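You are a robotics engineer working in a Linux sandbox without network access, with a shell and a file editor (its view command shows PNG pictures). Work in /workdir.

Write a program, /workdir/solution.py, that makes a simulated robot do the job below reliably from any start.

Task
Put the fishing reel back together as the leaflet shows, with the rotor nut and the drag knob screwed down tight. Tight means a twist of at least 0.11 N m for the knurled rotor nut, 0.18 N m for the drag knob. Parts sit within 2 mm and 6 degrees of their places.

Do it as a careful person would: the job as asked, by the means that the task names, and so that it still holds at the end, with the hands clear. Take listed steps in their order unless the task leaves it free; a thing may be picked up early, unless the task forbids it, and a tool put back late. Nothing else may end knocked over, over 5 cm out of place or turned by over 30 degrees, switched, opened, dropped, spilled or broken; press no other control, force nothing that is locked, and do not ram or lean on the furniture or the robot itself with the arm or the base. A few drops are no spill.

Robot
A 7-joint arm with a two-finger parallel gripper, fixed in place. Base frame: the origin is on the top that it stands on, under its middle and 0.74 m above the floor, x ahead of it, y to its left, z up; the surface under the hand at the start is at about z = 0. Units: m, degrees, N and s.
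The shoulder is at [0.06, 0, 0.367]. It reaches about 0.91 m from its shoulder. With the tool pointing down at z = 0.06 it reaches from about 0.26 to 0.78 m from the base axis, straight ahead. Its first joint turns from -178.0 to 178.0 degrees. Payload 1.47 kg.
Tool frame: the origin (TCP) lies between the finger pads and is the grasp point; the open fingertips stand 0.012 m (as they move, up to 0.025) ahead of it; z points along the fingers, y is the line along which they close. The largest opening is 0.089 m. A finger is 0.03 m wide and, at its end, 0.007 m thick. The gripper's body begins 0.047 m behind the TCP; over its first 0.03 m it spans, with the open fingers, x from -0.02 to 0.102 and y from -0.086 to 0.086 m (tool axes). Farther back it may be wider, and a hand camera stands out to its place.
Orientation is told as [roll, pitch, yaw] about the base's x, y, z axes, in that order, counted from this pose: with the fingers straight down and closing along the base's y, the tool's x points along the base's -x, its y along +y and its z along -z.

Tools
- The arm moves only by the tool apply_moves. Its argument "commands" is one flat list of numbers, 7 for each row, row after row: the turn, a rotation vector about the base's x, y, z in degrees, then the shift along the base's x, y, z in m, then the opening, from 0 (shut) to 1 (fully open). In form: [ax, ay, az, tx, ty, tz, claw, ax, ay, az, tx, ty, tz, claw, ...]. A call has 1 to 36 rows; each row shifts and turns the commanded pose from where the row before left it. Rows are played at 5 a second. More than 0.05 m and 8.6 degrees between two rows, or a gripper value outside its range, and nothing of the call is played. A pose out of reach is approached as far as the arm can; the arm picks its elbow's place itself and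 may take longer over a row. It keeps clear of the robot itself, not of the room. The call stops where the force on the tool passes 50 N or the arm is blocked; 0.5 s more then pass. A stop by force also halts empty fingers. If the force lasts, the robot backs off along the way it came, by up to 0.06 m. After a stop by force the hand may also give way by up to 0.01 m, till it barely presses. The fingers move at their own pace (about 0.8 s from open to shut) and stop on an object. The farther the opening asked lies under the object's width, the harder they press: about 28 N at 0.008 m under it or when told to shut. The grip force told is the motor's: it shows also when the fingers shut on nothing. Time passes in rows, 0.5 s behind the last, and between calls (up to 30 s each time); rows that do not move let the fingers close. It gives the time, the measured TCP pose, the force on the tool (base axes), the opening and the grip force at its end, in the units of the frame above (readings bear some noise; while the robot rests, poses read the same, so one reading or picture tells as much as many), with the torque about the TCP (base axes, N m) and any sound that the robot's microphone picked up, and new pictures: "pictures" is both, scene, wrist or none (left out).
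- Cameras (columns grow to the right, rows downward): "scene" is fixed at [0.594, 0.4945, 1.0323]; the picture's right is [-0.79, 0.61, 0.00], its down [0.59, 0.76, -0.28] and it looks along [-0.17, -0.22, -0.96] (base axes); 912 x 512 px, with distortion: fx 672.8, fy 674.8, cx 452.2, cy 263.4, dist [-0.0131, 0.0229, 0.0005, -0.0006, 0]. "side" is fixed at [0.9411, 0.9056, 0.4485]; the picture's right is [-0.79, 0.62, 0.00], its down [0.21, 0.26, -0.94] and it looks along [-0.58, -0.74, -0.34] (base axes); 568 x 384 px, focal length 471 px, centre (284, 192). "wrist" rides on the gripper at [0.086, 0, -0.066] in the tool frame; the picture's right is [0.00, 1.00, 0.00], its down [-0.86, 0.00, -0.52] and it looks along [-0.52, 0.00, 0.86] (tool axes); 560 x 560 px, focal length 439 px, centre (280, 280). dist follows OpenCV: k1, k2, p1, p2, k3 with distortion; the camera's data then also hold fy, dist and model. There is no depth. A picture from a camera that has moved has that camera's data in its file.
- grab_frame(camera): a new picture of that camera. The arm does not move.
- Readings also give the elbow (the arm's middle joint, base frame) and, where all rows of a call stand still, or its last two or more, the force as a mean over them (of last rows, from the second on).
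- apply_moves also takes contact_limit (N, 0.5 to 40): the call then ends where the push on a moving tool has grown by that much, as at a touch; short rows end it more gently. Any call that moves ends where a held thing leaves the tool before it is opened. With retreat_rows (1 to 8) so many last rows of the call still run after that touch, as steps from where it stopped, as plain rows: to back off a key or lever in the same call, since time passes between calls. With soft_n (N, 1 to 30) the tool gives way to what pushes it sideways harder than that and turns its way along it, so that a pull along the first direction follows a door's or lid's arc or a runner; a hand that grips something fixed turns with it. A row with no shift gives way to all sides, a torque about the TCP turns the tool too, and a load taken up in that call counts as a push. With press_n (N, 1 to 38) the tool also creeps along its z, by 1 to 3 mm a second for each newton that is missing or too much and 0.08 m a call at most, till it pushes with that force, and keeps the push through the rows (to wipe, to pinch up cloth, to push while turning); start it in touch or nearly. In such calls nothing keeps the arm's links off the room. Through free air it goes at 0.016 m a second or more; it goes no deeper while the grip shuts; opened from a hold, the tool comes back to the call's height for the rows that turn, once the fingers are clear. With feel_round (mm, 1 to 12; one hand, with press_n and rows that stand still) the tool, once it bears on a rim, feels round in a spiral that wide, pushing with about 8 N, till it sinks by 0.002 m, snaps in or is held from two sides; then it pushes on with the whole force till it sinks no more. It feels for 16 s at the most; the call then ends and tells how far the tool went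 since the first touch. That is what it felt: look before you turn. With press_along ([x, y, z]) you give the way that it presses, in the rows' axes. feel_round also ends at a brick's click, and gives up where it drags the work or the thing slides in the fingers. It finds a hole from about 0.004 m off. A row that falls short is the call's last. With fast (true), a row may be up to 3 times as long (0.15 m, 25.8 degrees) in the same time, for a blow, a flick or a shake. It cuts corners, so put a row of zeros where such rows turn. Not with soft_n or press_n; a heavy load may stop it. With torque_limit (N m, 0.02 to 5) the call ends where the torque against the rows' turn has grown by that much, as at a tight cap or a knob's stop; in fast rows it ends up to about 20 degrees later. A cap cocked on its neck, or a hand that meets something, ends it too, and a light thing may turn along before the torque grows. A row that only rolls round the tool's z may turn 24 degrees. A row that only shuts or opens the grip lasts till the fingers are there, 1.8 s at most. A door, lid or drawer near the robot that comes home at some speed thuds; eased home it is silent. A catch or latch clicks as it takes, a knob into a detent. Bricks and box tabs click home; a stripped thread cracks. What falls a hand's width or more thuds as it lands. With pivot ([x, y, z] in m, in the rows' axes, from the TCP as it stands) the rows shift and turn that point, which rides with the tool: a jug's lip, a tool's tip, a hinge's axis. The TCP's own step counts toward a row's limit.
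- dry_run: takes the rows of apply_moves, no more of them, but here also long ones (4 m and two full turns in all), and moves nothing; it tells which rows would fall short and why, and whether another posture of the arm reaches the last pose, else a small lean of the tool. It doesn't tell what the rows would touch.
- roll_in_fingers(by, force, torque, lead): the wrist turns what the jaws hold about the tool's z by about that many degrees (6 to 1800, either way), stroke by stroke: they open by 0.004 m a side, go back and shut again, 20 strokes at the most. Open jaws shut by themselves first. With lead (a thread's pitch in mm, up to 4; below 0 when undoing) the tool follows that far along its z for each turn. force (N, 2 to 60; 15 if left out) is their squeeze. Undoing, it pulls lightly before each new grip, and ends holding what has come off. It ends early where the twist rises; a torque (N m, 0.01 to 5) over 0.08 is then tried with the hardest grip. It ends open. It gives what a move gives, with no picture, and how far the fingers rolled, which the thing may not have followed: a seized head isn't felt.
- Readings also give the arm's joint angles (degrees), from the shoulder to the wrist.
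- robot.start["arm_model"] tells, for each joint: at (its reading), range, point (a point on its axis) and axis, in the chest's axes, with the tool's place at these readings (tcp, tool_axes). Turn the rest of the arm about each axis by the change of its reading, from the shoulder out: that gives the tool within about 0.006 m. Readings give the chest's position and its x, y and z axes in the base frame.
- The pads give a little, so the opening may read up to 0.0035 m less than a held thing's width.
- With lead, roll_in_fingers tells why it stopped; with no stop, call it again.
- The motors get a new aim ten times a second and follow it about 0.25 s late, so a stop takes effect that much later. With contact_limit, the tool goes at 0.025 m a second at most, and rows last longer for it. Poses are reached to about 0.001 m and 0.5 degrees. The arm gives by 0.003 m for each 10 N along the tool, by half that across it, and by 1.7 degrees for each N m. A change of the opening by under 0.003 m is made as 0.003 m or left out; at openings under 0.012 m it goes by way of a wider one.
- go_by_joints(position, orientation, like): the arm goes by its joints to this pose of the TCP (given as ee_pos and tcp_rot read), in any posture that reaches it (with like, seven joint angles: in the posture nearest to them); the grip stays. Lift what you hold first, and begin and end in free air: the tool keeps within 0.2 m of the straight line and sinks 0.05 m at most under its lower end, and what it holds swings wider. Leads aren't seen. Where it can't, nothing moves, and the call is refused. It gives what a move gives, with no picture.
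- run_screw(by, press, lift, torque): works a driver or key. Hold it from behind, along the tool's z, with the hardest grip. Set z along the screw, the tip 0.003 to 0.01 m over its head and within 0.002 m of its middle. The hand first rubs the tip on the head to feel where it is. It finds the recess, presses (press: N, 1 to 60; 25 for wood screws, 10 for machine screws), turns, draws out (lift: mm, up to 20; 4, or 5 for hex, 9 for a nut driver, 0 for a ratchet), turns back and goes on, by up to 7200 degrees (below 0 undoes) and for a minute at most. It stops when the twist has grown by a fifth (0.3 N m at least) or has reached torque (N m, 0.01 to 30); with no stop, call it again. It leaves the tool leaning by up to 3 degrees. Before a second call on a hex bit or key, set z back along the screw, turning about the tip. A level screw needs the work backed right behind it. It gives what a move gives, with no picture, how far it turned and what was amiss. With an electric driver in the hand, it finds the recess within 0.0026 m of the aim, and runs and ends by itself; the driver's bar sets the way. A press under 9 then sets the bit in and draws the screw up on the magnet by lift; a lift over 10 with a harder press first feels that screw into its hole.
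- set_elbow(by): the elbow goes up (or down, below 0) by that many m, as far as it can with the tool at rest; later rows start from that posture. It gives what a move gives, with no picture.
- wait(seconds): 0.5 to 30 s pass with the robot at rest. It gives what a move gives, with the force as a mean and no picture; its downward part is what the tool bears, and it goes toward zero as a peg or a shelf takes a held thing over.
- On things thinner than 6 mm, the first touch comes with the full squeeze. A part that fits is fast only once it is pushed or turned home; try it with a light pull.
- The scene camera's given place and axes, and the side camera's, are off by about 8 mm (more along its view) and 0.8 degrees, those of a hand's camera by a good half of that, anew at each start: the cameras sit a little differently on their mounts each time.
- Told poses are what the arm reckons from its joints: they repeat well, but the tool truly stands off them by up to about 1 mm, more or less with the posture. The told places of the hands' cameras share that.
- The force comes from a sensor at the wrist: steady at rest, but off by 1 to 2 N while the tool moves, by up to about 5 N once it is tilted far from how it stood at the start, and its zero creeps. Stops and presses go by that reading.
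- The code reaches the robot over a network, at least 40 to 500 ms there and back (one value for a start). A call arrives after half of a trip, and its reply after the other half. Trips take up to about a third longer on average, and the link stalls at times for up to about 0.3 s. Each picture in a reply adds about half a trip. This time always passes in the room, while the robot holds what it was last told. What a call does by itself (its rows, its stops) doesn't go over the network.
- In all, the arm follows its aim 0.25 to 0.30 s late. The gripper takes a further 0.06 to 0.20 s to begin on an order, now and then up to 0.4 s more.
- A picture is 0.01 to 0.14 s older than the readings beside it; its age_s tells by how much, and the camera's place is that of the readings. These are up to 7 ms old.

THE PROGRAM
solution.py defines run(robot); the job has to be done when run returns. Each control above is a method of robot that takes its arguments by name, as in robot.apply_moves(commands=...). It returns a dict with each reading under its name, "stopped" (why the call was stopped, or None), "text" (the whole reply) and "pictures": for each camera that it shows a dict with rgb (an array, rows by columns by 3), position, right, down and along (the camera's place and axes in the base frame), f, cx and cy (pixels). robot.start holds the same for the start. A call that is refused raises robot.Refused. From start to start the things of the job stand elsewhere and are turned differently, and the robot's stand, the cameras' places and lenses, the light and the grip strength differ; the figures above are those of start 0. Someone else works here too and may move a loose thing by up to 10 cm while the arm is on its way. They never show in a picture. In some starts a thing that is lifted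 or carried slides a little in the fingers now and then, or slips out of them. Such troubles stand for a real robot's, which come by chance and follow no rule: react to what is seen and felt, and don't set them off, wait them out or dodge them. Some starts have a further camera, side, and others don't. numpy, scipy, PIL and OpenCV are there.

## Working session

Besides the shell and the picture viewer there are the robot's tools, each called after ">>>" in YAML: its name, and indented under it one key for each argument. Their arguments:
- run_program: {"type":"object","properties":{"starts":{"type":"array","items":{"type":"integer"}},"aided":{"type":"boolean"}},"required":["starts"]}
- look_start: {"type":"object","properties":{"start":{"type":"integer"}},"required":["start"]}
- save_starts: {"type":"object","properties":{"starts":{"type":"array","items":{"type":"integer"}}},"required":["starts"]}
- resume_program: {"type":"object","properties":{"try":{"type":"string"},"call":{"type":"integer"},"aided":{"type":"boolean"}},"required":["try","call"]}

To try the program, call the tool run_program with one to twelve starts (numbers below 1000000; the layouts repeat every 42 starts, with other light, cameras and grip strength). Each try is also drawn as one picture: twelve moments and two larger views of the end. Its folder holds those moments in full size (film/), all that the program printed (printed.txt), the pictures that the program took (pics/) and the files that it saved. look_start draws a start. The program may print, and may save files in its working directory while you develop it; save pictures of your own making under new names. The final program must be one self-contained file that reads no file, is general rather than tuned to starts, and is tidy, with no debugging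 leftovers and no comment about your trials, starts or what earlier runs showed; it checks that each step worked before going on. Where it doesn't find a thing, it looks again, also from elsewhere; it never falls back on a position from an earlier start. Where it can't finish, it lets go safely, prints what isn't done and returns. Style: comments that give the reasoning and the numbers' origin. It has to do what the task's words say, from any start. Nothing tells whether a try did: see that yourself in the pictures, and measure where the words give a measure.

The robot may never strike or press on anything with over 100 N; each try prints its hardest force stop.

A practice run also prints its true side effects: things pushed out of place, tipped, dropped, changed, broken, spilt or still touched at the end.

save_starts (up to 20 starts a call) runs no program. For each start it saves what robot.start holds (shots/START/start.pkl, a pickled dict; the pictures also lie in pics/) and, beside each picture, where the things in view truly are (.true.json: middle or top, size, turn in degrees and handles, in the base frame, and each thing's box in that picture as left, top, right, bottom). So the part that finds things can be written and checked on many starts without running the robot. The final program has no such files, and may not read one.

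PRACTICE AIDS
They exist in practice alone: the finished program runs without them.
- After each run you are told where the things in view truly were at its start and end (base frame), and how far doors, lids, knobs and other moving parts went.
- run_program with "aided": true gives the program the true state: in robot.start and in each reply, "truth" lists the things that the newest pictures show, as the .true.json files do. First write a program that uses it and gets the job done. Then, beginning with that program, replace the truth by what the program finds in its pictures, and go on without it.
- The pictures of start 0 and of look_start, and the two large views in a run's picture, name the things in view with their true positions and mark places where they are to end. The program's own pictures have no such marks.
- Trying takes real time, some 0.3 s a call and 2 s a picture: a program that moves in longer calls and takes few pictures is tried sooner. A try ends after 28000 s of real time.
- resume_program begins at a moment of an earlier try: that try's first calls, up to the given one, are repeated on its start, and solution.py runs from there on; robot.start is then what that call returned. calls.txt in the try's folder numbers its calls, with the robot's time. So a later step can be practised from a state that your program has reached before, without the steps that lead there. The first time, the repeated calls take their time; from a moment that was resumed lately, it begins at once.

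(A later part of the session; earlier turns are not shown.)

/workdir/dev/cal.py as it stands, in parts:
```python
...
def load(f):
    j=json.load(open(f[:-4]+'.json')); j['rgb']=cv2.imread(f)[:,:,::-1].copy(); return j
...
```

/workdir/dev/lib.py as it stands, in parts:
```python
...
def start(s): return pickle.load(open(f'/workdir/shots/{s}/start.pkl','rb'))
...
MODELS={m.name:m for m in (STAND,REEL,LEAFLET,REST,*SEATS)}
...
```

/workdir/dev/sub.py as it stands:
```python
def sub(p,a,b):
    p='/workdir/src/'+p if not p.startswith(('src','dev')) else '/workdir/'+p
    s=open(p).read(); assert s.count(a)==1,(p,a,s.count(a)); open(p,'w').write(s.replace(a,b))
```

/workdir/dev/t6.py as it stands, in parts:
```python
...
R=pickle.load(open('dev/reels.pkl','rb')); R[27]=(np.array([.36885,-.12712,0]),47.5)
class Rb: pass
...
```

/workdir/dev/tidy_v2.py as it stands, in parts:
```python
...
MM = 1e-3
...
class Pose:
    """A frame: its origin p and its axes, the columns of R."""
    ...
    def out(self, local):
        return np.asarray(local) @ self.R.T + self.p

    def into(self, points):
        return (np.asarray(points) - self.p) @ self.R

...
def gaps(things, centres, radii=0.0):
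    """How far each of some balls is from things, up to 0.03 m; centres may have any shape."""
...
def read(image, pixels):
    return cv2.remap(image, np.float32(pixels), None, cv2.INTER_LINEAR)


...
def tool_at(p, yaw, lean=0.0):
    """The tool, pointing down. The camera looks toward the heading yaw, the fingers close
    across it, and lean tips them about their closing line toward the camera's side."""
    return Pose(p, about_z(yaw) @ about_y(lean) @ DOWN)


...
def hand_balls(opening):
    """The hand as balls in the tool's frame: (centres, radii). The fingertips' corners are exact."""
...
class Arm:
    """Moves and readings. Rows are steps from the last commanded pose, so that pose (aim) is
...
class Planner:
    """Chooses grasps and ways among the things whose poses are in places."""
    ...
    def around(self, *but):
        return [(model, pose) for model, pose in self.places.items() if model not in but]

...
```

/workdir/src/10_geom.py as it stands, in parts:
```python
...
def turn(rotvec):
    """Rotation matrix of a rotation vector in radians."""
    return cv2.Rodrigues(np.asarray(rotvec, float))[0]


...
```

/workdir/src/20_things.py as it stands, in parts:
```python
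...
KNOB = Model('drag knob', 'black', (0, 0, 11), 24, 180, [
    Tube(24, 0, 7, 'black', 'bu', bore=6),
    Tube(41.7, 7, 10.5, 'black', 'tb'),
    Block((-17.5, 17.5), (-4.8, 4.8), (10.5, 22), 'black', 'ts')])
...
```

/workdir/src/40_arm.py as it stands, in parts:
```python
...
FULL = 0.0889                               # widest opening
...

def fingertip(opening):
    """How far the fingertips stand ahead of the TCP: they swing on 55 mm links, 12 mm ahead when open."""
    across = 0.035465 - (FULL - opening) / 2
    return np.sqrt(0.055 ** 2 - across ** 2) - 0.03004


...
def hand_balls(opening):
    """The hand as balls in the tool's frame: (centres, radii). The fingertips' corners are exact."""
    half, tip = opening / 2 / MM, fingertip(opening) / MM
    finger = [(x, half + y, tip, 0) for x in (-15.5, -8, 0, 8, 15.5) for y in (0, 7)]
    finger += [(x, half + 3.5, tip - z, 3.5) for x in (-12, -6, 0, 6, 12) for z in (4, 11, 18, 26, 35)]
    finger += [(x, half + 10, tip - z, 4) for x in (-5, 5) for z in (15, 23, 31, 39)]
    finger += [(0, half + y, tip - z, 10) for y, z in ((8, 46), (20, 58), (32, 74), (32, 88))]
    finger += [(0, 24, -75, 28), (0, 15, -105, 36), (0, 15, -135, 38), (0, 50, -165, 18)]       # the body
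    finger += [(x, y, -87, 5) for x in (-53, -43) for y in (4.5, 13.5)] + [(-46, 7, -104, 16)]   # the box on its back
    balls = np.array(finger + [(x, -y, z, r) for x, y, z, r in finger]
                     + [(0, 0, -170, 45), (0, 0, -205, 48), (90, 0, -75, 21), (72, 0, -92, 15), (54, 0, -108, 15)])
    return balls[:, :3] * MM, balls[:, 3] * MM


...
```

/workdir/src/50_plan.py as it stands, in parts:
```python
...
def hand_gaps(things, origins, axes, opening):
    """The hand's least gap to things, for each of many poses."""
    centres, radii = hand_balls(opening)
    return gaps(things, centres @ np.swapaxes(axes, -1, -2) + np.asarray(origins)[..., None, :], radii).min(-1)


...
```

```bash
cd /workdir && grep -v -e 'by joints' -e straightened -e 'play 1 ' -e 'play [0-9]* \[\] .* 0.0889' -e 'hunt' runs/056_start250/log.txt | cut -c1-210 | head -120
```

```text
 619.8    play 28 [] <329.9 233.3 223.1 y-79.2 lean 19.8> [-1.3 -0.2 0.2] 0.0888 
 620.8       TRUE reel rotor [0.363 0.269 0.113] -137 [0.092 0.135]
 620.8       TRUE drag knob [0.309 0.225 0.012] 76 [-0.001 0.024]
 620.8 LOOK 0 <329.9 233.3 223.1 y-79.3 lean 19.8> [44 -17 -10 155 27 36 -88]
 627.9    play 5 [] <313.4 220.0 185.6 y-78.0 lean 19.8> [-1.4 0.3 0.3] 0.0888 
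 628.8       TRUE reel rotor [0.363 0.269 0.113] -137 [0.092 0.135]
 628.8       TRUE drag knob [0.309 0.225 0.012] 76 [-0.001 0.024]
 628.8 LOOK 1 <313.5 220.1 185.8 y-78.0 lean 19.8> [46 -14 -12 160 32 30 -96]
 636.5    play 28 [] <322.7 173.2 176.7 y-257.8 lean 0.1> [-1.2 0.5 0.6] 0.0888 
 637.4       TRUE reel rotor [0.363 0.269 0.113] -137 [0.092 0.135]
 637.4       TRUE drag knob [0.309 0.225 0.012] 76 [-0.001 0.024]
 637.4 LOOK 2 <322.8 173.3 176.7 y-257.7 lean 0.1> [8 -15 28 159 12 35 102]
 637.4 examined drag knob 2 0.75 <309.8 225.6 0.0 y-105.4> [309.8 225.6 11.05]
 637.4 plan drag knob <309.8 225.6 0.0 y-105.4> None
 637.4 drag drag knob <309.7 219.2 50.5 y-47.9 lean 32.0> [-0.03907 0.04326 0.09329] [-0.03 0.05196 0] [0 0 0.11]
 661.5    play 33 [] <271.1 262.9 150.4 y-47.7 lean 32.0> [-1.4 0.6 0.3] 0 
 662.7    play 2 [] <271.2 262.6 150.4 y-47.8 lean 32.0> [-1.4 0.5 0.4] 0 
 668.7    play 26 [contact_limit] <310.1 219.6 57.0 y-47.8 lean 32.0> [-1.4 0.8 0.3] 0 
 670.6    play 8 [contact_limit] <310.1 219.6 51.2 y-47.8 lean 32.0> [-1 0.3 0.9] 0 stopped in row 6: the force on the tool changed by as much a
 673.4    play 10 [press_n press_along] <310.1 219.6 51.1 y-47.8 lean 32.0> [-1.3 -0.4 3.4] 0 
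 678.9    play 24 [press_n press_along] <279.9 270.9 38.9 y-47.8 lean 32.0> [-1.1 0.9 0.5] 0 the arm fell short
 680.5    play 4 [press_n press_along] <280.1 271.5 37.0 y-47.8 lean 32.0> [-1.3 0.7 0.6] 0 
 680.5 dragged <280.1 271.5 37.0 y-47.8 lean 32.0> <279.7 271.2 51.2 y-47.9 lean 32.0> [-1.3 0.7 0.6] None
 682.9    play 8 [] <279.6 271.0 146.5 y-47.8 lean 32.0> [-0.9 0.3 0.3] 0 
 686.8    play 11 [] <286.9 280.5 318.8 y-47.8 lean 0.2> [-1.2 0.4 0.5] 0.0888 
 692.1    play 15 [] <291.5 264.4 222.8 y-131.1 lean 19.9> [-1.3 0.4 0.4] 0.0888 
 693.0       TRUE reel rotor [0.363 0.269 0.113] -137 [0.092 0.135]
 693.0       TRUE drag knob [0.309 0.227 0.012] 75 [-0.001 0.024]
 693.0 LOOK 3 <291.4 264.5 222.9 y-131.0 lean 19.9> [39 -25 13 167 15 18 -10]
 702.1    play 10 [] <315.1 220.3 184.6 y-78.3 lean 20.0> [-1.4 0.1 0.8] 0.0888 
 703.1       TRUE reel rotor [0.363 0.269 0.113] -137 [0.092 0.135]
 703.1       TRUE drag knob [0.309 0.227 0.012] 75 [-0.001 0.024]
 703.1 LOOK 4 <314.9 220.3 184.5 y-78.3 lean 20.0> [59 -15 -26 161 27 28 -92]
 710.9    play 28 [] <322.4 175.5 175.8 y-257.8 lean 0.0> [-1.2 -0.3 0.4] 0.0888 
 711.9       TRUE reel rotor [0.363 0.269 0.113] -137 [0.092 0.135]
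 711.9       TRUE drag knob [0.309 0.227 0.012] 75 [-0.001 0.024]
 711.9 LOOK 5 <322.3 175.5 175.8 y-257.7 lean 0.0> [18 -14 17 159 7 34 106]
 711.9 examined drag knob 2 0.7649 <309.4 226.8 -0.1 y-103.3> [309.4 226.8 10.9]
 711.9 plan drag knob <309.4 226.8 0.0 y-103.3> None
 711.9 drag drag knob <309.3 220.5 50.5 y-227.7 lean 32.0> [-0.03922 0.04312 0.09329] [-0.03 0.05196 0] [0 0 0.11]
 732.4    play 9 [] <269.9 263.4 150.0 y-227.7 lean 31.9> [-1.3 -0.1 0.9] 0 
 733.6    play 2 [] <269.9 263.5 150.0 y-227.8 lean 31.9> [-1.4 0.1 1] 0 
 738.5    play 26 [contact_limit] <301.5 227.4 72.1 y-227.6 lean 32.0> [-2.6 0.3 0.7] 0 stopped in row 21: the force on the tool changed by as much 
 740.6    play 7 [] <270.0 263.8 149.8 y-227.7 lean 31.9> [-1.2 0.1 0.1] 0 
 744.7    play 11 [] <284.3 282.0 320.2 y-227.8 lean 0.1> [-1 -0.1 0.2] 0.0888 
 750.5    play 17 [] <290.2 265.8 222.3 y-130.8 lean 19.8> [-0.9 0 0.2] 0.0888 
 751.4       TRUE reel rotor [0.363 0.269 0.113] -138 [0.092 0.135]
 751.4       TRUE drag knob [0.309 0.227 0.012] 75 [-0.001 0.024]
 751.4 LOOK 6 <290.4 266.0 222.7 y-130.9 lean 19.9> [63 -25 -18 166 -20 18 14]
 760.7    play 10 [] <313.1 219.1 183.9 y-78.1 lean 19.9> [-1.3 -0.3 0.2] 0.0888 
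 761.6       TRUE reel rotor [0.363 0.269 0.113] -138 [0.092 0.135]
 761.6       TRUE drag knob [0.309 0.227 0.012] 75 [-0.001 0.024]
 761.6 LOOK 7 <313.0 219.0 183.8 y-78.2 lean 19.8> [91 -28 -66 162 -16 26 -62]
 765.3    play 9 [] <331.7 235.9 320.3 y-78.2 lean 0.2> [-1.2 -0.3 0.1] 0.0888 
 773.8    play 28 [] <322.0 174.0 175.4 y-257.8 lean 0.0> [-1.5 -0.2 0.4] 0.0888 
 774.7       TRUE reel rotor [0.363 0.269 0.113] -138 [0.092 0.135]
 774.7       TRUE drag knob [0.309 0.227 0.012] 75 [-0.001 0.024]
 774.7 LOOK 8 <322.1 174.2 175.6 y-257.8 lean 0.0> [9 -15 26 159 12 34 103]
 774.7 examined drag knob 2 0.7393 <309.1 226.9 0.1 y-105.0> [309.1 226.9 11.1]
 774.7 plan drag knob <309.1 226.9 0.1 y-105.0> None
 774.7 drag drag knob <301.2 229.1 48.1 y-227.7 lean 56.0> [0 0 0.11] [-0.03 0.05196 0] [0 0 0.11]
 794.6    play 12 [] <301.1 229.4 163.7 y-227.7 lean 55.9> [-0.9 -0.3 0.3] 0 
 795.8    play 2 [] <301.1 229.3 163.8 y-227.7 lean 55.9> [-1 -0.3 0.4] 0 
 801.7    play 26 [contact_limit] <301.5 228.9 54.1 y-227.7 lean 55.9> [-1 -0.2 -0.1] 0 
 803.6    play 8 [contact_limit] <301.1 229.2 48.7 y-227.7 lean 55.9> [-1.4 -0.4 0.3] 0 stopped in row 6: the force on the tool changed by as much a
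 806.4    play 10 [press_n press_along] <301.1 229.3 48.7 y-227.8 lean 56.0> [-1.9 -0.8 3.2] 0 
 811.9    play 24 [press_n press_along] <271.8 281.6 39.6 y-227.7 lean 55.9> [-1.2 0.3 -0.1] 0 the arm fell short
 813.5    play 4 [press_n press_along] <270.5 280.7 35.9 y-227.7 lean 55.9> [-1.2 -0.1 0.1] 0 the arm fell short
 815.0    play 4 [press_n press_along] <271.2 281.0 32.6 y-227.8 lean 56.3> [-1.2 0.2 -0.1] 0 the arm fell short
 815.0 dragged <271.2 281.0 32.6 y-227.8 lean 56.3> <271.2 281.1 48.7 y-227.7 lean 56.0> [-1.2 0.2 -0.1] None
 817.4    play 8 [] <271.0 280.7 142.4 y-227.7 lean 56.2> [-1 0 -0.2] 0 
 822.7    play 18 [] <290.0 265.8 222.6 y-130.7 lean 20.0> [-1.5 -0.2 0.3] 0.0888 
 823.7       TRUE reel rotor [0.363 0.269 0.113] -138 [0.092 0.135]
 823.7       TRUE drag knob [0.308 0.226 0.012] 67 [-0.001 0.024]
 823.7 LOOK 9 <290.1 265.9 222.6 y-130.7 lean 20.0> [52 -24 -4 167 -5 17 3]
 832.0    play 10 [] <311.4 220.0 185.2 y-77.8 lean 20.1> [-0.9 -0.1 -0.1] 0.0888 
 833.0       TRUE reel rotor [0.363 0.269 0.113] -138 [0.092 0.135]
 833.0       TRUE drag knob [0.308 0.226 0.012] 67 [-0.001 0.024]
 833.0 LOOK 10 <311.2 220.0 185.1 y-77.9 lean 20.0> [80 -21 -51 162 6 25 -77]
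 836.6    play 9 [] <331.2 237.4 320.3 y-77.8 lean 0.1> [-1.3 0.1 -0.2] 0.0888 
 844.7    play 28 [] <320.8 174.7 175.7 y-257.7 lean 0.2> [-1 0 -0.3] 0.0888 
 845.6       TRUE reel rotor [0.363 0.269 0.113] -138 [0.092 0.135]
 845.6       TRUE drag knob [0.308 0.226 0.012] 67 [-0.001 0.024]
 845.6 LOOK 11 <321.1 174.8 175.9 y-257.6 lean 0.1> [10 -15 26 159 12 34 103]
 845.6 examined drag knob 2 0.7603 <308.2 226.3 0.0 y67.4> [308.2 226.3 11.04]
 845.6 plan drag knob <308.2 226.3 0.0 y67.4> None
 845.6 drag drag knob <305.7 231.3 48.0 y-257.6 lean 56.0> [-0.01951 0.08908 0.06151] [-0.03 0.05196 0] [0 0 0.11]
 867.6    play 21 [] <286.3 320.1 115.6 y-257.9 lean 56.0> [-1.1 0.3 -0.2] 0 
 868.8    play 2 [] <286.2 319.9 115.5 y-257.9 lean 56.0> [-1.2 0.4 -0.1] 0 
 874.7    play 26 [contact_limit] <304.9 235.9 56.6 y-257.6 lean 56.0> [-1.7 0.2 -0.1] 0 stopped in row 25: the force on the tool changed by as much 
 876.3    play 8 [contact_limit] <304.1 236.2 54.1 y-257.6 lean 56.0> [-1.5 0.1 -0.1] 0 stopped in row 4: the force on the tool changed by as much a
 879.1    play 10 [press_n press_along] <304.2 236.4 51.4 y-257.3 lean 55.9> [-3.1 2.2 3] 0 
 884.6    play 24 [press_n press_along] <274.4 287.6 36.0 y-257.7 lean 56.0> [-1.1 0.1 0] 0 the arm fell short
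 886.2    play 4 [press_n press_along] <275.4 287.0 32.2 y-257.6 lean 55.9> [-0.7 0.2 -0.3] 0 the arm fell short
 887.7    play 4 [press_n press_along] <274.2 287.9 28.3 y-257.7 lean 56.0> [-0.8 0 -0.4] 0 the arm fell short
 887.7 dragged <274.2 287.9 28.3 y-257.7 lean 56.0> <274.7 287.6 54.1 y-257.6 lean 56.0> [-0.8 0 -0.4] None
 890.1    play 8 [] <274.3 287.9 138.5 y-257.6 lean 56.0> [-1.1 0.7 0] 0 
 896.4    play 23 [] <289.6 265.6 223.0 y-130.8 lean 19.8> [-1.2 0 0.7] 0.0888 
 897.4       TRUE reel rotor [0.363 0.269 0.113] -138 [0.092 0.135]
 897.4       TRUE drag knob [0.308 0.226 0.012] 67 [-0.001 0.024]
 897.4 LOOK 12 <289.7 265.8 223.1 y-130.8 lean 19.8> [47 -24 2 167 3 17 -2]
 907.1    play 10 [] <312.2 220.8 185.2 y-78.0 lean 20.2> [-1.1 0.1 0] 0.0888 
 908.1       TRUE reel rotor [0.363 0.269 0.113] -138 [0.092 0.135]
 908.1       TRUE drag knob [0.308 0.226 0.012] 67 [-0.001 0.024]
 908.1 LOOK 13 <312.0 220.8 185.2 y-78.1 lean 20.1> [74 -19 -43 162 15 26 -83]
 911.6    play 9 [] <330.7 237.8 320.5 y-78.0 lean 0.1> [-0.8 -0.1 -0.1] 0.0888 
 919.5    play 28 [] <320.2 173.7 175.9 y-257.9 lean 0.0> [-1.4 0 0.1] 0.0888 
 920.5       TRUE reel rotor [0.363 0.269 0.113] -138 [0.092 0.135]
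 920.5       TRUE drag knob [0.308 0.226 0.012] 67 [-0.001 0.024]
 920.5 LOOK 14 <320.3 173.9 176.0 y-257.8 lean 0.0> [10 -15 26 160 12 34 103]
 920.5 examined drag knob 2 0.7647 <307.9 226.1 -0.1 y-113.3> [307.9 226.1 10.95]
 920.5 plan drag knob <307.9 226.1 0.0 y-113.3> None
 920.5 drag drag knob <301.5 219.6 50.5 y-122.6 lean 32.0> [-0.03 0.05196 0] [-0.03 0.05196 0] [0 0 0.11]
 920.5 drag drag knob <310.4 250.5 43.8 y-257.6 lean 72.0> [-0.0224 0.1022 0.03399] [-0.03 0.05196 0] [0 0 0.11]
 945.4    play 13 [] <286.9 352.8 83.6 y-257.5 lean 72.3> [-1.1 -0.1 0.1] 0 
 946.5    play 2 [] <287.9 352.7 83.7 y-257.5 lean 72.1> [-0.5 -0.1 0.2] 0 
 952.5    play 26 [contact_limit] <310.8 250.3 50.3 y-257.5 lean 72.2> [-0.8 0.4 0.2] 0 
 954.4    play 8 [contact_limit] <310.3 251.1 44.9 y-257.5 lean 72.2> [-0.9 0.8 0.7] 0 stopped in row 5: the force on the tool changed by as much a
 957.2    play 10 [press_n press_along] <310.0 250.1 44.5 y-257.6 lean 72.3> [-1.8 -0.1 3.1] 0 
 962.8    play 24 [press_n press_along] <279.7 302.7 39.5 y-257.5 lean 71.9> [-0.6 0 0.3] 0 the arm fell short
```

```bash
cd /workdir && grep -c ' dragged ' runs/0*/log.txt | grep -v ':0'; tail -n 32 runs/056_start250/log.txt | grep -v 'play 1 ' | cut -c1-190; sed -n 1,140p src/20_things.py
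```

```text
runs/030_start146/log.txt:4
runs/030_start153/log.txt:4
runs/031_start146/log.txt:12
runs/031_start153/log.txt:8
runs/032_start159/log.txt:1
runs/032_start174/log.txt:1
runs/032_start175/log.txt:1
runs/039_start185/log.txt:3
runs/056_start250/log.txt:4
 976.1       TRUE drag knob [0.301 0.233 0.012] 65 [-0.001 0.024]
 976.1 LOOK 15 <288.9 265.5 222.7 y-130.7 lean 19.9> [44 -24 8 167 9 17 -6]
 986.1    play 19 [] <281.1 239.3 124.7 y-16.3 lean 0.3> [-1.1 -0.1 0.1] 0.0888 
 987.1       TRUE reel rotor [0.363 0.269 0.113] -138 [0.092 0.135]
 987.1       TRUE drag knob [0.301 0.233 0.012] 65 [-0.001 0.024]
 987.1 LOOK 16 <281.0 239.2 124.8 y-16.3 lean 0.2> [59 -0 -12 158 -0 22 -116]
 994.5    play 28 [] <294.6 234.0 184.8 y-195.8 lean 19.9> [-0.1 -0.2 0.3] 0.0888 
 995.5       TRUE reel rotor [0.363 0.269 0.113] -138 [0.092 0.135]
 995.5       TRUE drag knob [0.301 0.233 0.012] 65 [-0.001 0.024]
 995.5 LOOK 17 <294.8 234.0 185.0 y-195.7 lean 19.9> [29 -16 24 162 -26 28 91]
 995.5 examined drag knob 2 0.871 <300.9 232.4 -0.6 y-115.3> [300.9 232.4 10.38]
 995.5 plan drag knob <300.9 232.4 0.0 y-115.3> <298.4 227.0 29.3 y64.7 lean 16.0> 0 [-0.1177 -0.2493 0.9613] True False
1007.6    play 17 [] <285.1 199.3 135.8 y64.8 lean 15.9> [-0.8 0.1 0.7] 0.0516 
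1008.9 by joints <285.4 199.6 135.1 y64.7 lean 16.0> <285.6 199.4 135.6 y64.9 lean 15.8> [50 -9 0 171 53 5 112] [50 -9 -0 171 52 5 114] None
1009.9       TRUE reel rotor [0.363 0.269 0.113] -138 [0.092 0.135]
1009.9       TRUE drag knob [0.301 0.233 0.012] 65 [-0.001 0.024]
1009.9 LOOK 18 <285.7 199.7 135.4 y64.9 lean 15.8> [50 -9 -0 171 52 5 114]
1016.5    play 24 [contact_limit] <298.3 227.3 29.3 y64.9 lean 15.8> [-1 -0.1 0.7] 0.0516 
1016.5 down drag knob None <298.3 227.3 29.3 y64.9 lean 15.8> <298.4 227.0 29.3 y64.7 lean 16.0> [-1 -0.1 0.7]
1018.1    play 2 [] <298.5 227.5 29.8 y64.8 lean 15.9> [-0.2 -0.5 1.6] 0.042 
1018.1 gripped 0.042 28.1 [-0.2 -0.5 1.6]
1020.3    play 7 [] <291.3 212.4 86.9 y64.9 lean 15.8> [-1.6 0 0.1] 0.042 
1021.3       TRUE reel rotor [0.363 0.269 0.113] -138 [0.092 0.135]
1021.3       TRUE drag knob [0.294 0.218 0.069] 66 [0.056 0.082]
1021.3 LOOK 19 <291.7 212.7 86.8 y64.9 lean 15.8> [58 10 -5 156 107 4 62]
1021.3 END real 1064 cpu 136
NoneType: None


# ------------------------------------------------------------------ the things
# Sizes are measured from close pictures. A part's origin is the middle of its
# underside. The reel's is the foot of its shaft, with x pointing away from the
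# rod stub; the rotor's x points to its bail, so that, as the leaflet's view
# from above shows, its place has the reel's own heading.

REEL = Model('reel', 'blue', (-35, -10, 60), 135, 360, [
    Block((-111.2, 40.7), (-54.7, 54.7), (0, 7.3), 'plate', 'tb'),
    Block((-26, 26), (-15, 15), (34, 86), 'blue'),                # gear case
    Block((-76, -24), (-4.5, 4.5), (60, 74), 'blue'),             # leg
    Block((-76, -69), (-6.5, 6.5), (36, 98), 'blue'),             # foot
    Tube(41.9, 84, 91.7, 'blue', 't'),                            # neck, the rotor's seat
    Tube(10, 91.7, 116, 'gold', 's'),                             # threaded sleeve
    Tube(6, 116, 152.5, '', 's'),                                 # shaft
    Tube(3.4, 152.5, 154.2, '', 't'),                             # the flat of its chamfered tip
    Tube(25, 7.3, 30, 'wood', at=(-87.8, 0)),                     # rod stub
    Tube(25, 30, 126, 'black', at=(-87.8, 0)),
    Rod((0, -17, 58), (0, -33, 58), 12, 'black'),                 # crank
    Rod((0, -33, 58), (40, -46, 34), 6, ''),
    Rod((40, -64, 34), (40, -68, 34), 27, 'black')])

BAIL = [(38 * np.cos(a), 37 * np.sin(a), 37.5) for a in np.radians(np.linspace(-80, 70, 7))]
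ROTOR = Model('rotor', 'blue', (0, 0, 21), 49, 360, [
    Tube(48, 0, 12, 'blue', 'tbhu', bore=10.5),
    Block((-7.5, 7.5), (33.4, 40.3), (0, 42), 'blue', 'ts'),
    Block((-7.5, 7.5), (-40.3, -33.4), (0, 42), 'blue', 'ts'),
    Block((-7.5, 7.5), (22, 33.4), (0, 7), 'blue'),
    Block((-7.5, 7.5), (-33.4, -22), (0, 7), 'blue'),
    Rod((10, 37, 37), (12, 37, 37), 8.5, 'gold')]                 # line roller
    + [Rod(a, b, 3, '') for a, b in zip(BAIL, BAIL[1:])])

NUT = Model('rotor nut', 'gold', (0, 0, 5.5), 12.5, 0, [Tube(20.7, 0, 11, 'gold', 'tbhus', bore=10.3)])
GEAR = Model('click gear', 'white', (0, 0, 4), 12.5, 0, [Tube(21.4, 0, 8, 'white', 'tbhu', bore=6.4)])
SPOOL = Model('spool', 'gold', (0, 0, 22.5), 38, 0, [
    Tube(58, 0, 24, 'gold', 'bus', bore=53),                      # the hollow skirt
    Tube(53, 23, 24, 'gold', 'u', bore=6.8),
    Tube(52, 24, 42.5, '', bore=29.3),                            # the line, as green as the bench
    Tube(29.3, 24, 33.7, 'gold', 'h', bore=6.8),                  # floor of the recess
    Tube(30, 33.7, 42.5, 'gold', bore=29.2),
    Tube(57, 42.5, 45, 'gold', 'th', bore=29.3)])
FIBRE = Model('fibre washer', 'red', (0, 0, 1.5), 13, 0, [Tube(25, 0, 3, 'red', 'tbh', bore=7)])
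STEEL = Model('steel washer', 'steel', (0, 0, 1.5), 13, 0, [Tube(25, 0, 3, 'steel', 'tbh', bore=7)])
KNOB = Model('drag knob', 'black', (0, 0, 11), 24, 180, [
    Tube(24, 0, 7, 'black', 'bu', bore=6),
    Tube(41.7, 7, 10.5, 'black', 'tb'),
    Block((-17.5, 17.5), (-4.8, 4.8), (10.5, 22), 'black', 'ts')])

# The washers lie on the two ribs of a loose wooden rest.
REST = Model('washer rest', 'wood', (0, 0, 9), 52, 180, [
    Block((-45, 45), (-22, 22), (0, 10), 'wood', 'tbs'),
    Block((20, 32), (-20, 20), (10, 18), ''),
    Block((-32, -20), (-20, 20), (10, 18), '')])
RIBS = [Pose((x * MM, 0, 18 * MM)) for x in (26, -26)]

# The leaflet leans back from its lower edge (the origin) and faces along x. It is
# 420 mm wide; the model adds what its place may be off by.
LEAFLET = Model('leaflet', 'white', (-95, 0, 132), 270, 360, [
    Block((-325, 0), (-218, 218), (-3, 0), 'white', frame=Pose((0, 0, 2 * MM), about_y(54)))])
# The wall stands about 0.3 m behind that edge; it is given in the leaflet's frame.
WALL = Model('wall', '', (-300, 0, 400), 800, 360, [Block((-450, -250), (-600, 600), (0, 800), '')])
# Other things, such as an oil can, stand along the back of the bench. That strip, in the reel's frame, is kept out of.
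BACK = Model('back of the bench', '', (-385, 0, 100), 950, 360, [Block((-500, -270), (-900, 900), (0, 200), '')])

# The bench, and the block that the arm stands on, with its foot and its pole.
BENCH = Model('bench', 'green', (0, 0, 0), 5000, 0, [Block((-3000, 3000), (-3000, 3000), (-100, 0), 'green')])
ON_BENCH = [(BENCH, Pose())]
STAND = Model('stand', 'black', (0, 0, 100), 700, 0, [
    Block((-165, 140), (-140, 220), (66, 104), 'black'), Tube(240, 0, 66, ''), Tube(70, 104, 700, '', at=(-110, 170))])


# Besides upright, a fallen part can lie on these faces of its hull: (tilt, heading of the
# side that is down). A washer may lean on something. TWO_SIDED parts go on either way up.
LYING = {ROTOR: [(180, 0), (119, 180), (68, 0), (92, 160), (92, -160), (125, 45), (125, -45), (90, 90), (90, -90)],
         NUT: [(90, 0)], GEAR: [(90, 0)], SPOOL: [(90, 0), (180, 0)], KNOB: [(144, 90), (180, 0), (100, 0)],
         FIBRE: [(22, 0), (90, 0)], STEEL: [(22, 0), (90, 0)]}
TWO_SIDED = (NUT, GEAR, FIBRE, STEEL)
# Let go with less tilt than this, a part falls upright: some 10 degrees short of where its middle is over its edge.
RIGHTING = {ROTOR: 55, NUT: 50, GEAR: 55, SPOOL: 35, FIBRE: 70, STEEL: 70, KNOB: 70}
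# The flat tops that it can lie on: bench, plate, washer rest, its ribs, mounted rotor, mounted spool.
LEVELS = np.array([0, 7.3, 10, 18, 104, 146.3]) * MM


class Grip:
    """A way to hold a part (mm). It is width across at the height level; the fingertips go past
    there by one of bites, best first, from slack farther apart a side. The fingers close along
    the part's y, turned by one of yaws (None: any)."""

    def __init__(self, width, level, bites, slack=5, yaws=None):
        self.width, self.level, self.slack, self.yaws = width * MM, level * MM, slack * MM, yaws
        self.bites = np.array(bites) * MM


# The best grip comes first. The fingertips are chamfered by about 1.5 mm, so even
# the least bite leaves 3.5 mm of the part's side between the pads.
GRIPS = {
    ROTOR: [Grip(81.5, 32, (10, 5), 3.7, (0, 180)),                     # over both arms
            Grip(81.5, 14, (10, 5), 3.7, (0, 180)),
            Grip(48, 6, (6, 3), 5, (70, 90, 110, 250, 270, 290))],      # by the disc
    NUT: [Grip(20.5, 6.5, (4.5, 2, 0))],
    GEAR: [Grip(21, 4.75, (3.1, 1.7, 0.3))],
    SPOOL: [Grip(58, 32, (13,)), Grip(58, 16, (12, 6))],
    FIBRE: [Grip(25, 1.5, (4.5, 3.2, 2))],
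    STEEL: [Grip(25, 1.5, (4.5, 3.2, 2))],
    KNOB: [Grip(41.3, 8.75, (6.7, 4.5, 2.3)),                           # by the rim
           Grip(10, 17.5, (5, 2), 8, (0, 180)),                         # by the bar
           Grip(24, 3.5, (3, 1))],                                      # by the boss
    REST: [Grip(44, 6, (4, 2, 0), 5, (0, 180))]}


class Seat:
    """Heights of a part's underside on the shaft (mm): where it ends, where it comes to lie
    when it is put on, and under which it slides down there by itself."""

    def __init__(self, home, landing, engaged):
        self.home, self.landing, self.engaged = home * MM, landing * MM, engaged * MM


# In the order of the leaflet's steps 2 to 8.
SEATS = {ROTOR: Seat(92, 92, 100), NUT: Seat(104, 110, 114.5), GEAR: Seat(116.5, 116.5, 140),
         SPOOL: Seat(101.3, 101.3, 122), FIBRE: Seat(134.5, 134.5, 152.5), STEEL: Seat(137.5, 137.5, 152.5),
         KNOB: Seat(140.5, 145, 150.5)}
TIP = 0.1545            # height of the shaft's end
LET_GO = 3.5 * MM       # how far each finger goes back to let go


class Thread:
    """How a part is screwed down: the twist that the task asks and the one aimed at (N m), the pitch (mm), the
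    grip, an opening that clears the part however it is turned (mm), and the step of tightening (degrees)."""

    def __init__(self, tight, firm, pitch, grip, opening, nudge):
        self.tight, self.firm, self.pitch = tight, firm, pitch * MM
        self.grip, self.opening, self.nudge = grip, opening * MM, nudge


# The nut comes to a stop soon after it bears. The knob squeezes its washers for three
# quarters of a turn first, and takes about 0.4 N m by the time it is right down.
THREADS = {NUT: Thread(0.11, 0.165, 1.0, GRIPS[NUT][0], 28, 3), KNOB: Thread(0.18, 0.43, 0.8, GRIPS[KNOB][1], 47, 8)}
```

```bash
cd /workdir
cat > dev/t18.py <<'E'
exec(open('/workdir/dev/t6.py').read().split("if __name__")[0])
V=pickle.load(open('runs/056_start250/views.pkl','rb')); P={MODELS[k]:Pose(*p) for k,p in V[3]['places'].items()}
rb=Rb(); rb.start=start(250%42); a=Arm(rb); pl=Planner(a,P)
def near(tool,w):
    c,r=hand_balls(w)
    for m,p in pl.around():
        g=gaps([(m,p)],tool.out(c),r); i=np.argsort(g)[:3]
        if g[i[0]]<.012: print('  ',m.name,[(tuple((c[k]*1000).round()),round(r[k]*1000),round(g[k]*1000,1),tuple((p.into(tool.out(c[k]))*1000).round())) for k in i])
if __name__=='__main__' and 't18' in sys.argv[0]:
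  np.set_printoptions(legacy='1.25')
  for p,y,l,w in (((301.5,227.4,72.1),-227.6,-32,0),((304.9,235.9,56.6),-257.6,-56,0),((298.3,227.3,29.3),64.9,16,.0516),((291.3,212.4,86.9),64.9,16,.042)):
    t=tool_at(np.array(p)*MM,y,l); print(p,-t.R[:,2]); near(t,w)
E
python3 dev/t18.py; python3 - <<'E'
import cv2,numpy as np,glob
fs=[f for f in sorted(glob.glob('/workdir/runs/054_start250/pics/*_wrist.png')) if 311<int(f.split('/')[-1][:3])<345]
print(fs)
ims=[(255*(cv2.imread(f)/255)**0.7).astype(np.uint8) for f in fs[:6]]
ims=[cv2.resize(i,(420,420)) for i in ims]
while len(ims)<6: ims.append(ims[0]*0)
cv2.imwrite('/workdir/dev/m.png',np.vstack([np.hstack(ims[:3]),np.hstack(ims[3:])]))
E
```

```text
(301.5, 227.4, 72.1) [ 0.3573 -0.3913  0.848 ]
   rotor [((0.0, -24.0, -75.0), 28, -11.7, (-21.0, 49.0, 44.0)), ((0.0, -32.0, -50.0), 10, -9.0, (-8.0, 41.0, 22.0)), ((0.0, -32.0, -64.0), 10, -2.4, (-15.0, 41.0, 34.0))]
   spool [((0.0, -24.0, -75.0), 28, -1.7, (-7.0, -53.0, 35.0)), ((0.0, -32.0, -50.0), 10, 3.0, (-15.0, -39.0, 13.0)), ((0.0, -32.0, -64.0), 10, 5.0, (-8.0, -43.0, 25.0))]
(304.9, 235.9, 56.6) [ 0.178  -0.8097  0.5592]
(298.3, 227.3, 29.3) [0.1169 0.2496 0.9613]
   reel [((-16.0, -33.0, 22.0), 0, 0.5, (-5.0, 55.0, 4.0)), ((-12.0, -29.0, 18.0), 4, 0.5, (-3.0, 59.0, 8.0)), ((0.0, -24.0, -75.0), 28, 0.6, (7.0, 47.0, 102.0))]
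   rotor [((0.0, -15.0, -105.0), 36, -31.5, (18.0, 43.0, 38.0)), ((0.0, -24.0, -75.0), 28, -20.9, (7.0, 47.0, 10.0)), ((0.0, -15.0, -135.0), 38, -10.7, (21.0, 35.0, 67.0))]
   rotor nut [((0.0, -15.0, -105.0), 36, 3.6, (7.0, 46.0, 27.0)), ((0.0, -24.0, -75.0), 28, 9.6, (-5.0, 48.0, -2.0)), ((0.0, -15.0, -135.0), 38, 16.2, (12.0, 40.0, 55.0))]
   click gear [((0.0, -15.0, -105.0), 36, 0.5, (-46.0, 7.0, 14.0)), ((0.0, -15.0, -135.0), 38, 8.3, (-40.0, 12.0, 43.0)), ((0.0, -24.0, -75.0), 28, 12.0, (-48.0, -5.0, -15.0))]
   spool [((0.0, -15.0, -135.0), 38, -19.8, (-36.0, -20.0, 58.0)), ((0.0, -15.0, -105.0), 36, -17.5, (-38.0, -28.0, 29.0)), ((0.0, -24.0, -75.0), 28, -9.2, (-30.0, -37.0, 0.0))]
   fibre washer [((0.0, -15.0, -135.0), 38, -1.9, (12.0, 40.0, 25.0)), ((0.0, -15.0, -105.0), 36, -1.5, (7.0, 46.0, -4.0)), ((-46.0, -7.0, -104.0), 16, 18.9, (39.0, 16.0, -18.0))]
   steel washer [((0.0, -15.0, -135.0), 38, -3.6, (1.0, 41.0, 22.0)), ((0.0, -15.0, -105.0), 36, -1.0, (-5.0, 46.0, -7.0)), ((0.0, 0.0, -170.0), 45, 19.6, (18.0, 47.0, 55.0))]
(291.3, 212.4, 86.9) [0.1169 0.2496 0.9613]
   rotor [((0.0, -24.0, -75.0), 28, 5.6, (0.0, 63.0, 67.0)), ((0.0, -53.0, -50.0), 10, 17.8, (-29.0, 58.0, 43.0)), ((0.0, -53.0, -64.0), 10, 18.7, (-28.0, 54.0, 57.0))]
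   spool [((-53.0, -14.0, -87.0), 5, 6.6, (-35.0, 2.0, 55.0)), ((0.0, -24.0, -75.0), 28, 8.4, (-32.0, -54.0, 58.0)), ((-43.0, -14.0, -87.0), 5, 10.1, (-36.0, -8.0, 57.0))]
['/workdir/runs/054_start250/pics/312_wrist.png', '/workdir/runs/054_start250/pics/315_wrist.png', '/workdir/runs/054_start250/pics/326_wrist.png', '/workdir/runs/054_start250/pics/328_wrist.png', '/workdir/runs/054_start250/pics/332_wrist.png', '/workdir/runs/054_start250/pics/339_wrist.png', '/workdir/runs/054_start250/pics/341_wrist.png']
```

View /workdir/dev/m.png

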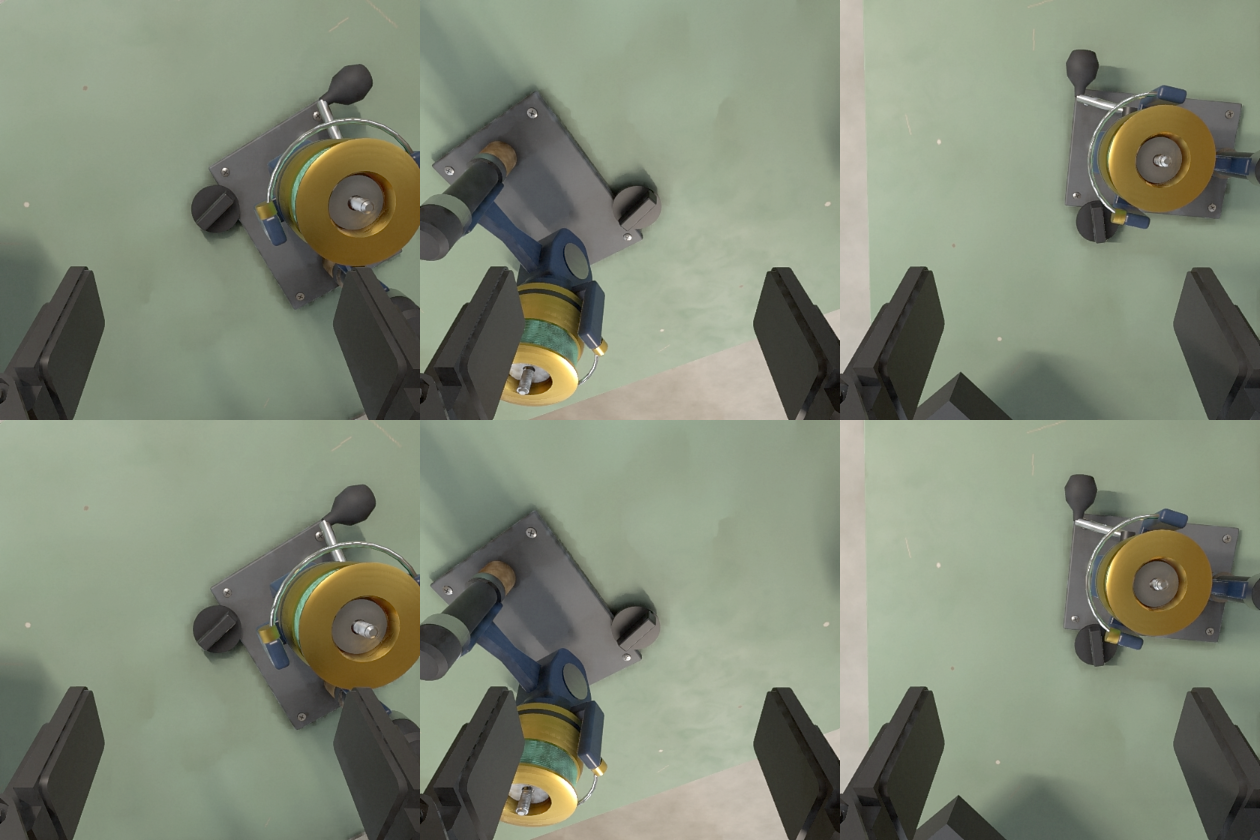

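```bash
cd /workdir && sed -i 's/-227.6,-32/-227.6,32/; s/-257.6,-56/-257.6,56/; s/64.9,16,/64.9,-16,/g' dev/t18.py && python3 dev/t18.py; grep -n "^def gaps" -B2 -A28 src/10_geom.py; grep -n "^class Rod" -A40 src/10_geom.py; ls runs/056_start250/film
```

```text
(301.5, 227.4, 72.1) [-0.3573  0.3913  0.848 ]
   rotor [((0.0, -24.0, -75.0), 28, 10.1, (59.0, 49.0, 44.0)), ((0.0, -32.0, -50.0), 10, 16.5, (45.0, 41.0, 22.0)), ((0.0, -32.0, -64.0), 10, 18.3, (53.0, 41.0, 34.0))]
(304.9, 235.9, 56.6) [-0.178   0.8097  0.5592]
   reel [((0.0, -32.0, -50.0), 10, 6.6, (43.0, 16.0, 85.0)), ((0.0, -20.0, -34.0), 10, 11.3, (37.0, 33.0, 76.0)), ((0.0, -24.0, -75.0), 28, 12.7, (65.0, 12.0, 99.0))]
   spool [((0.0, -24.0, -75.0), 28, 8.8, (-62.0, 22.0, -3.0)), ((0.0, -32.0, -50.0), 10, 13.5, (-45.0, 7.0, -17.0)), ((0.0, -32.0, -64.0), 10, 16.1, (-50.0, 18.0, -9.0))]
(298.3, 227.3, 29.3) [-0.1169 -0.2496  0.9613]
   reel [((-6.0, -29.0, 18.0), 4, 2.6, (-1.0, 55.0, 13.0)), ((-8.0, -33.0, 22.0), 0, 2.9, (-3.0, 50.0, 10.0)), ((-8.0, -26.0, 22.0), 0, 2.9, (3.0, 53.0, 10.0))]
   rotor [((-53.0, -14.0, -87.0), 5, 1.7, (19.0, 46.0, 36.0)), ((-46.0, -7.0, -104.0), 16, 6.3, (20.0, 59.0, 50.0)), ((-43.0, -14.0, -87.0), 5, 8.9, (15.0, 54.0, 33.0))]
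(291.3, 212.4, 86.9) [-0.1169 -0.2496  0.9613]
248-
249-
250:def gaps(things, centres, radii=0.0):
251-    """How far each of some balls is from things, up to 0.03 m; centres may have any shape."""
252-    least = np.full(np.shape(centres)[:-1], 0.03) + radii
253-    for model, pose in things:
254-        local = pose.into(centres)
255-        near = np.linalg.norm(local - model.middle, axis=-1) < model.radius + least
256-        if near.any():
257-            least[near] = np.minimum(least[near], np.min([s.distance(local[near]) for s in model.solids], axis=0))
258-    return least - radii
259-
260-
261-def gap(things, centres, radii=0.0):
262-    return gaps(things, centres, radii).min()
194:class Rod:
195-    """A thin stick with round ends from a to b, or a ball. It has no usable edges."""
196-
197-    def __init__(self, a, b, diameter, colour):
198-        self.a, self.span = np.array(a, float) * MM, np.subtract(b, a) * MM
199-        self.r, self.colour = diameter * MM / 2, colour
200-
201-    def hit(self, eye, ways):
202-        to_a = self.a - eye
203-        start, span = to_a - ways * (ways @ to_a)[:, None], self.span - ways * (ways @ self.span)[:, None]
204-        part = np.clip(-(start * span).sum(1) / ((span * span).sum(1) + 1e-12), 0, 1)[:, None]
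205-        depth = self.r ** 2 - ((start + part * span) ** 2).sum(1)
206-        t = ((to_a + part * self.span) * ways).sum(1) - np.sqrt(np.maximum(depth, 0))
207-        return np.where((depth > 0) & (t > 0), t, np.inf)
208-
209-    def edges(self, eye):
210-        return NOTHING, NOTHING
211-
212-    def corners(self):
213-        ways = (*np.eye(3), *-np.eye(3))
214-        return np.array([end + way * self.r for end in (self.a, self.a + self.span) for way in ways])
215-
216-    def distance(self, points):
217-        part = np.clip((points - self.a) @ self.span / (self.span @ self.span + 1e-12), 0, 1)
218-        return np.linalg.norm(points - self.a - part[:, None] * self.span, axis=1) - self.r
219-
220-
221-class Model:
222-    """A thing's solids, the colour that gives it away, a ball round it (its middle's
223-    height and its radius, mm) and the turn after which it looks the same (0: round)."""
224-
225-    def __init__(self, name, colour, middle, radius, period, solids):
226-        self.name, self.colour, self.period, self.solids = name, colour, period, solids
227-        self.middle, self.radius = np.array(middle, float) * MM, radius * MM
228-        self.corners = np.vstack([solid.corners() for solid in solids])
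229-
230-    def period_at(self, pose):
231-        """The turn about the vertical after which it looks the same, lying like this."""
232-        return self.period if abs(pose.R[2, 2]) > 0.999 else 360
233-
234-
00_0s.png
01_27s.png
02_94s.png
03_132s.png
04_175s.png
05_222s.png
06_319s.png
07_402s.png
08_498s.png
09_637s.png
10_885s.png
11_1021s.png
```

```bash
cd /workdir && python3 dev/t6b.py $(seq 0 20) > /tmp/old_a.txt 2>&1 & cd /workdir && python3 dev/t6b.py $(seq 21 41) > /tmp/old_b.txt 2>&1; wait
python3 - <<'E'
exec(open('dev/sub.py').read())
sub('40_arm.py','''def fingertip(opening):
    """How far the fingertips stand ahead of the TCP: they swing on 55 mm links, 12 mm ahead when open."""
    across = 0.035465 - (FULL - opening) / 2
    return np.sqrt(0.055 ** 2 - across ** 2) - 0.03004
''','''def link_angle(opening):
    """The fingers swing on 55 mm links. How far these lean outward, in radians."""
    return np.arcsin((0.035465 - (FULL - opening) / 2) / 0.055)


def fingertip(opening):
    """How far the fingertips stand ahead of the TCP: 12 mm when open."""
    return 0.055 * np.cos(link_angle(opening)) - 0.03004
''')
sub('40_arm.py','''    finger += [(0, half + y, tip - z, 10) for y, z in ((8, 46), (20, 58), (32, 74), (32, 88))]
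''','''    finger += [(0, half + y, tip - z, 10) for y, z in ((8, 46), (20, 58))]
    link = Pose((0, 35, -91), turn([-link_angle(opening), 0, 0]))       # the outer link, bent like an elbow
    finger += [(*link.out((0, out, along)), 10) for out, along in ((17, 18), (22, 38), (13, 49))]
''')
E
cat >> dev/t18.py <<'E'
  print('free paths')
  for A,B,y,l in (((271.2,262.6,150.4),(310.1,219.6,51.1),-47.8,-32),((279.9,270.9,38.9),(310.1,219.6,51.1),-47.8,-32),((301.1,229.3,163.8),(301.1,229.3,48.7),-227.7,56),((287.9,352.7,83.7),(310.8,250.3,50.3),-257.5,72),((269.9,263.5,150),(301.5,227.4,72.1),-227.7,32),((286.2,319.9,115.5),(304.9,235.9,56.6),-257.6,56)):
    t=tool_at((0,0,0),y,l); print(y,l,(hand_gaps(pl.around(KNOB),np.linspace(A,B,16)*MM,t.R,0.0)*1000).round(1))
E
python3 dev/t18.py
```

```text
(301.5, 227.4, 72.1) [-0.3573  0.3913  0.848 ]
   rotor [((0.0, -50.0, -50.0), 10, 8.5, (45.0, 23.0, 23.0)), ((0.0, -24.0, -75.0), 28, 10.1, (59.0, 49.0, 44.0)), ((0.0, -49.0, -70.0), 10, 12.0, (56.0, 24.0, 40.0))]
   spool [((0.0, -50.0, -50.0), 10, 11.5, (-50.0, 4.0, 13.0)), ((0.0, -40.0, -41.0), 10, 13.2, (-52.0, -8.0, 5.0)), ((0.0, -24.0, -75.0), 28, 20.5, (-75.0, -12.0, 35.0))]
(304.9, 235.9, 56.6) [-0.178   0.8097  0.5592]
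   reel [((0.0, -40.0, -41.0), 10, -4.0, (32.0, 13.0, 79.0)), ((0.0, -50.0, -50.0), 10, -2.8, (33.0, 0.0, 85.0)), ((0.0, -20.0, -34.0), 10, 11.3, (37.0, 33.0, 76.0))]
   rotor [((0.0, -50.0, -50.0), 10, 1.8, (33.0, 0.0, -7.0)), ((0.0, -40.0, -41.0), 10, 6.5, (32.0, 14.0, -13.0)), ((0.0, -24.0, -75.0), 28, 12.5, (64.0, 13.0, 7.0))]
   spool [((0.0, -50.0, -50.0), 10, 7.2, (-29.0, 17.0, -17.0)), ((0.0, -24.0, -75.0), 28, 8.8, (-62.0, 22.0, -3.0)), ((0.0, -49.0, -70.0), 10, 10.8, (-38.0, 31.0, -5.0))]
(298.3, 227.3, 29.3) [-0.1169 -0.2496  0.9613]
   reel [((-6.0, -29.0, 18.0), 4, 2.6, (-1.0, 55.0, 13.0)), ((-8.0, -33.0, 22.0), 0, 2.9, (-3.0, 50.0, 10.0)), ((-8.0, -26.0, 22.0), 0, 2.9, (3.0, 53.0, 10.0))]
   rotor [((-53.0, -14.0, -87.0), 5, 1.7, (19.0, 46.0, 36.0)), ((-46.0, -7.0, -104.0), 16, 6.3, (20.0, 59.0, 50.0)), ((-43.0, -14.0, -87.0), 5, 8.9, (15.0, 54.0, 33.0))]
(291.3, 212.4, 86.9) [-0.1169 -0.2496  0.9613]
free paths
-47.8 -32 [30.  30.  30.  29.5 29.6 27.7 25.6 20.2 15.8 11.4  7.8  6.9  8.9  5.7  3.7  2.3]
-47.8 -32 [16.5 14.8 13.7 12.2 10.9  9.6  8.6  9.2 10.3 11.4 12.6 12.7 10.2  7.   4.3  2.3]
-227.7 56 [25.2 22.7 19.2 17.4 17.2 17.4 16.7 14.6 14.8 16.7 18.9 21.4 23.9 22.8 22.8 18.4]
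-257.5 72 [30.  30.  30.  30.  30.  30.  30.  28.9 26.4 24.3 20.7 18.8 18.6 18.5 12.7  6.7]
-227.7 32 [30.  30.  30.  30.  30.  30.  29.  27.6 24.5 20.3 16.8 13.3  9.7  7.5  7.1  8.5]
-257.6 56 [30.  30.  30.  30.  30.  30.  30.  27.5 25.2 22.7 17.7 13.6 10.3  5.9  0.9 -4. ]
```

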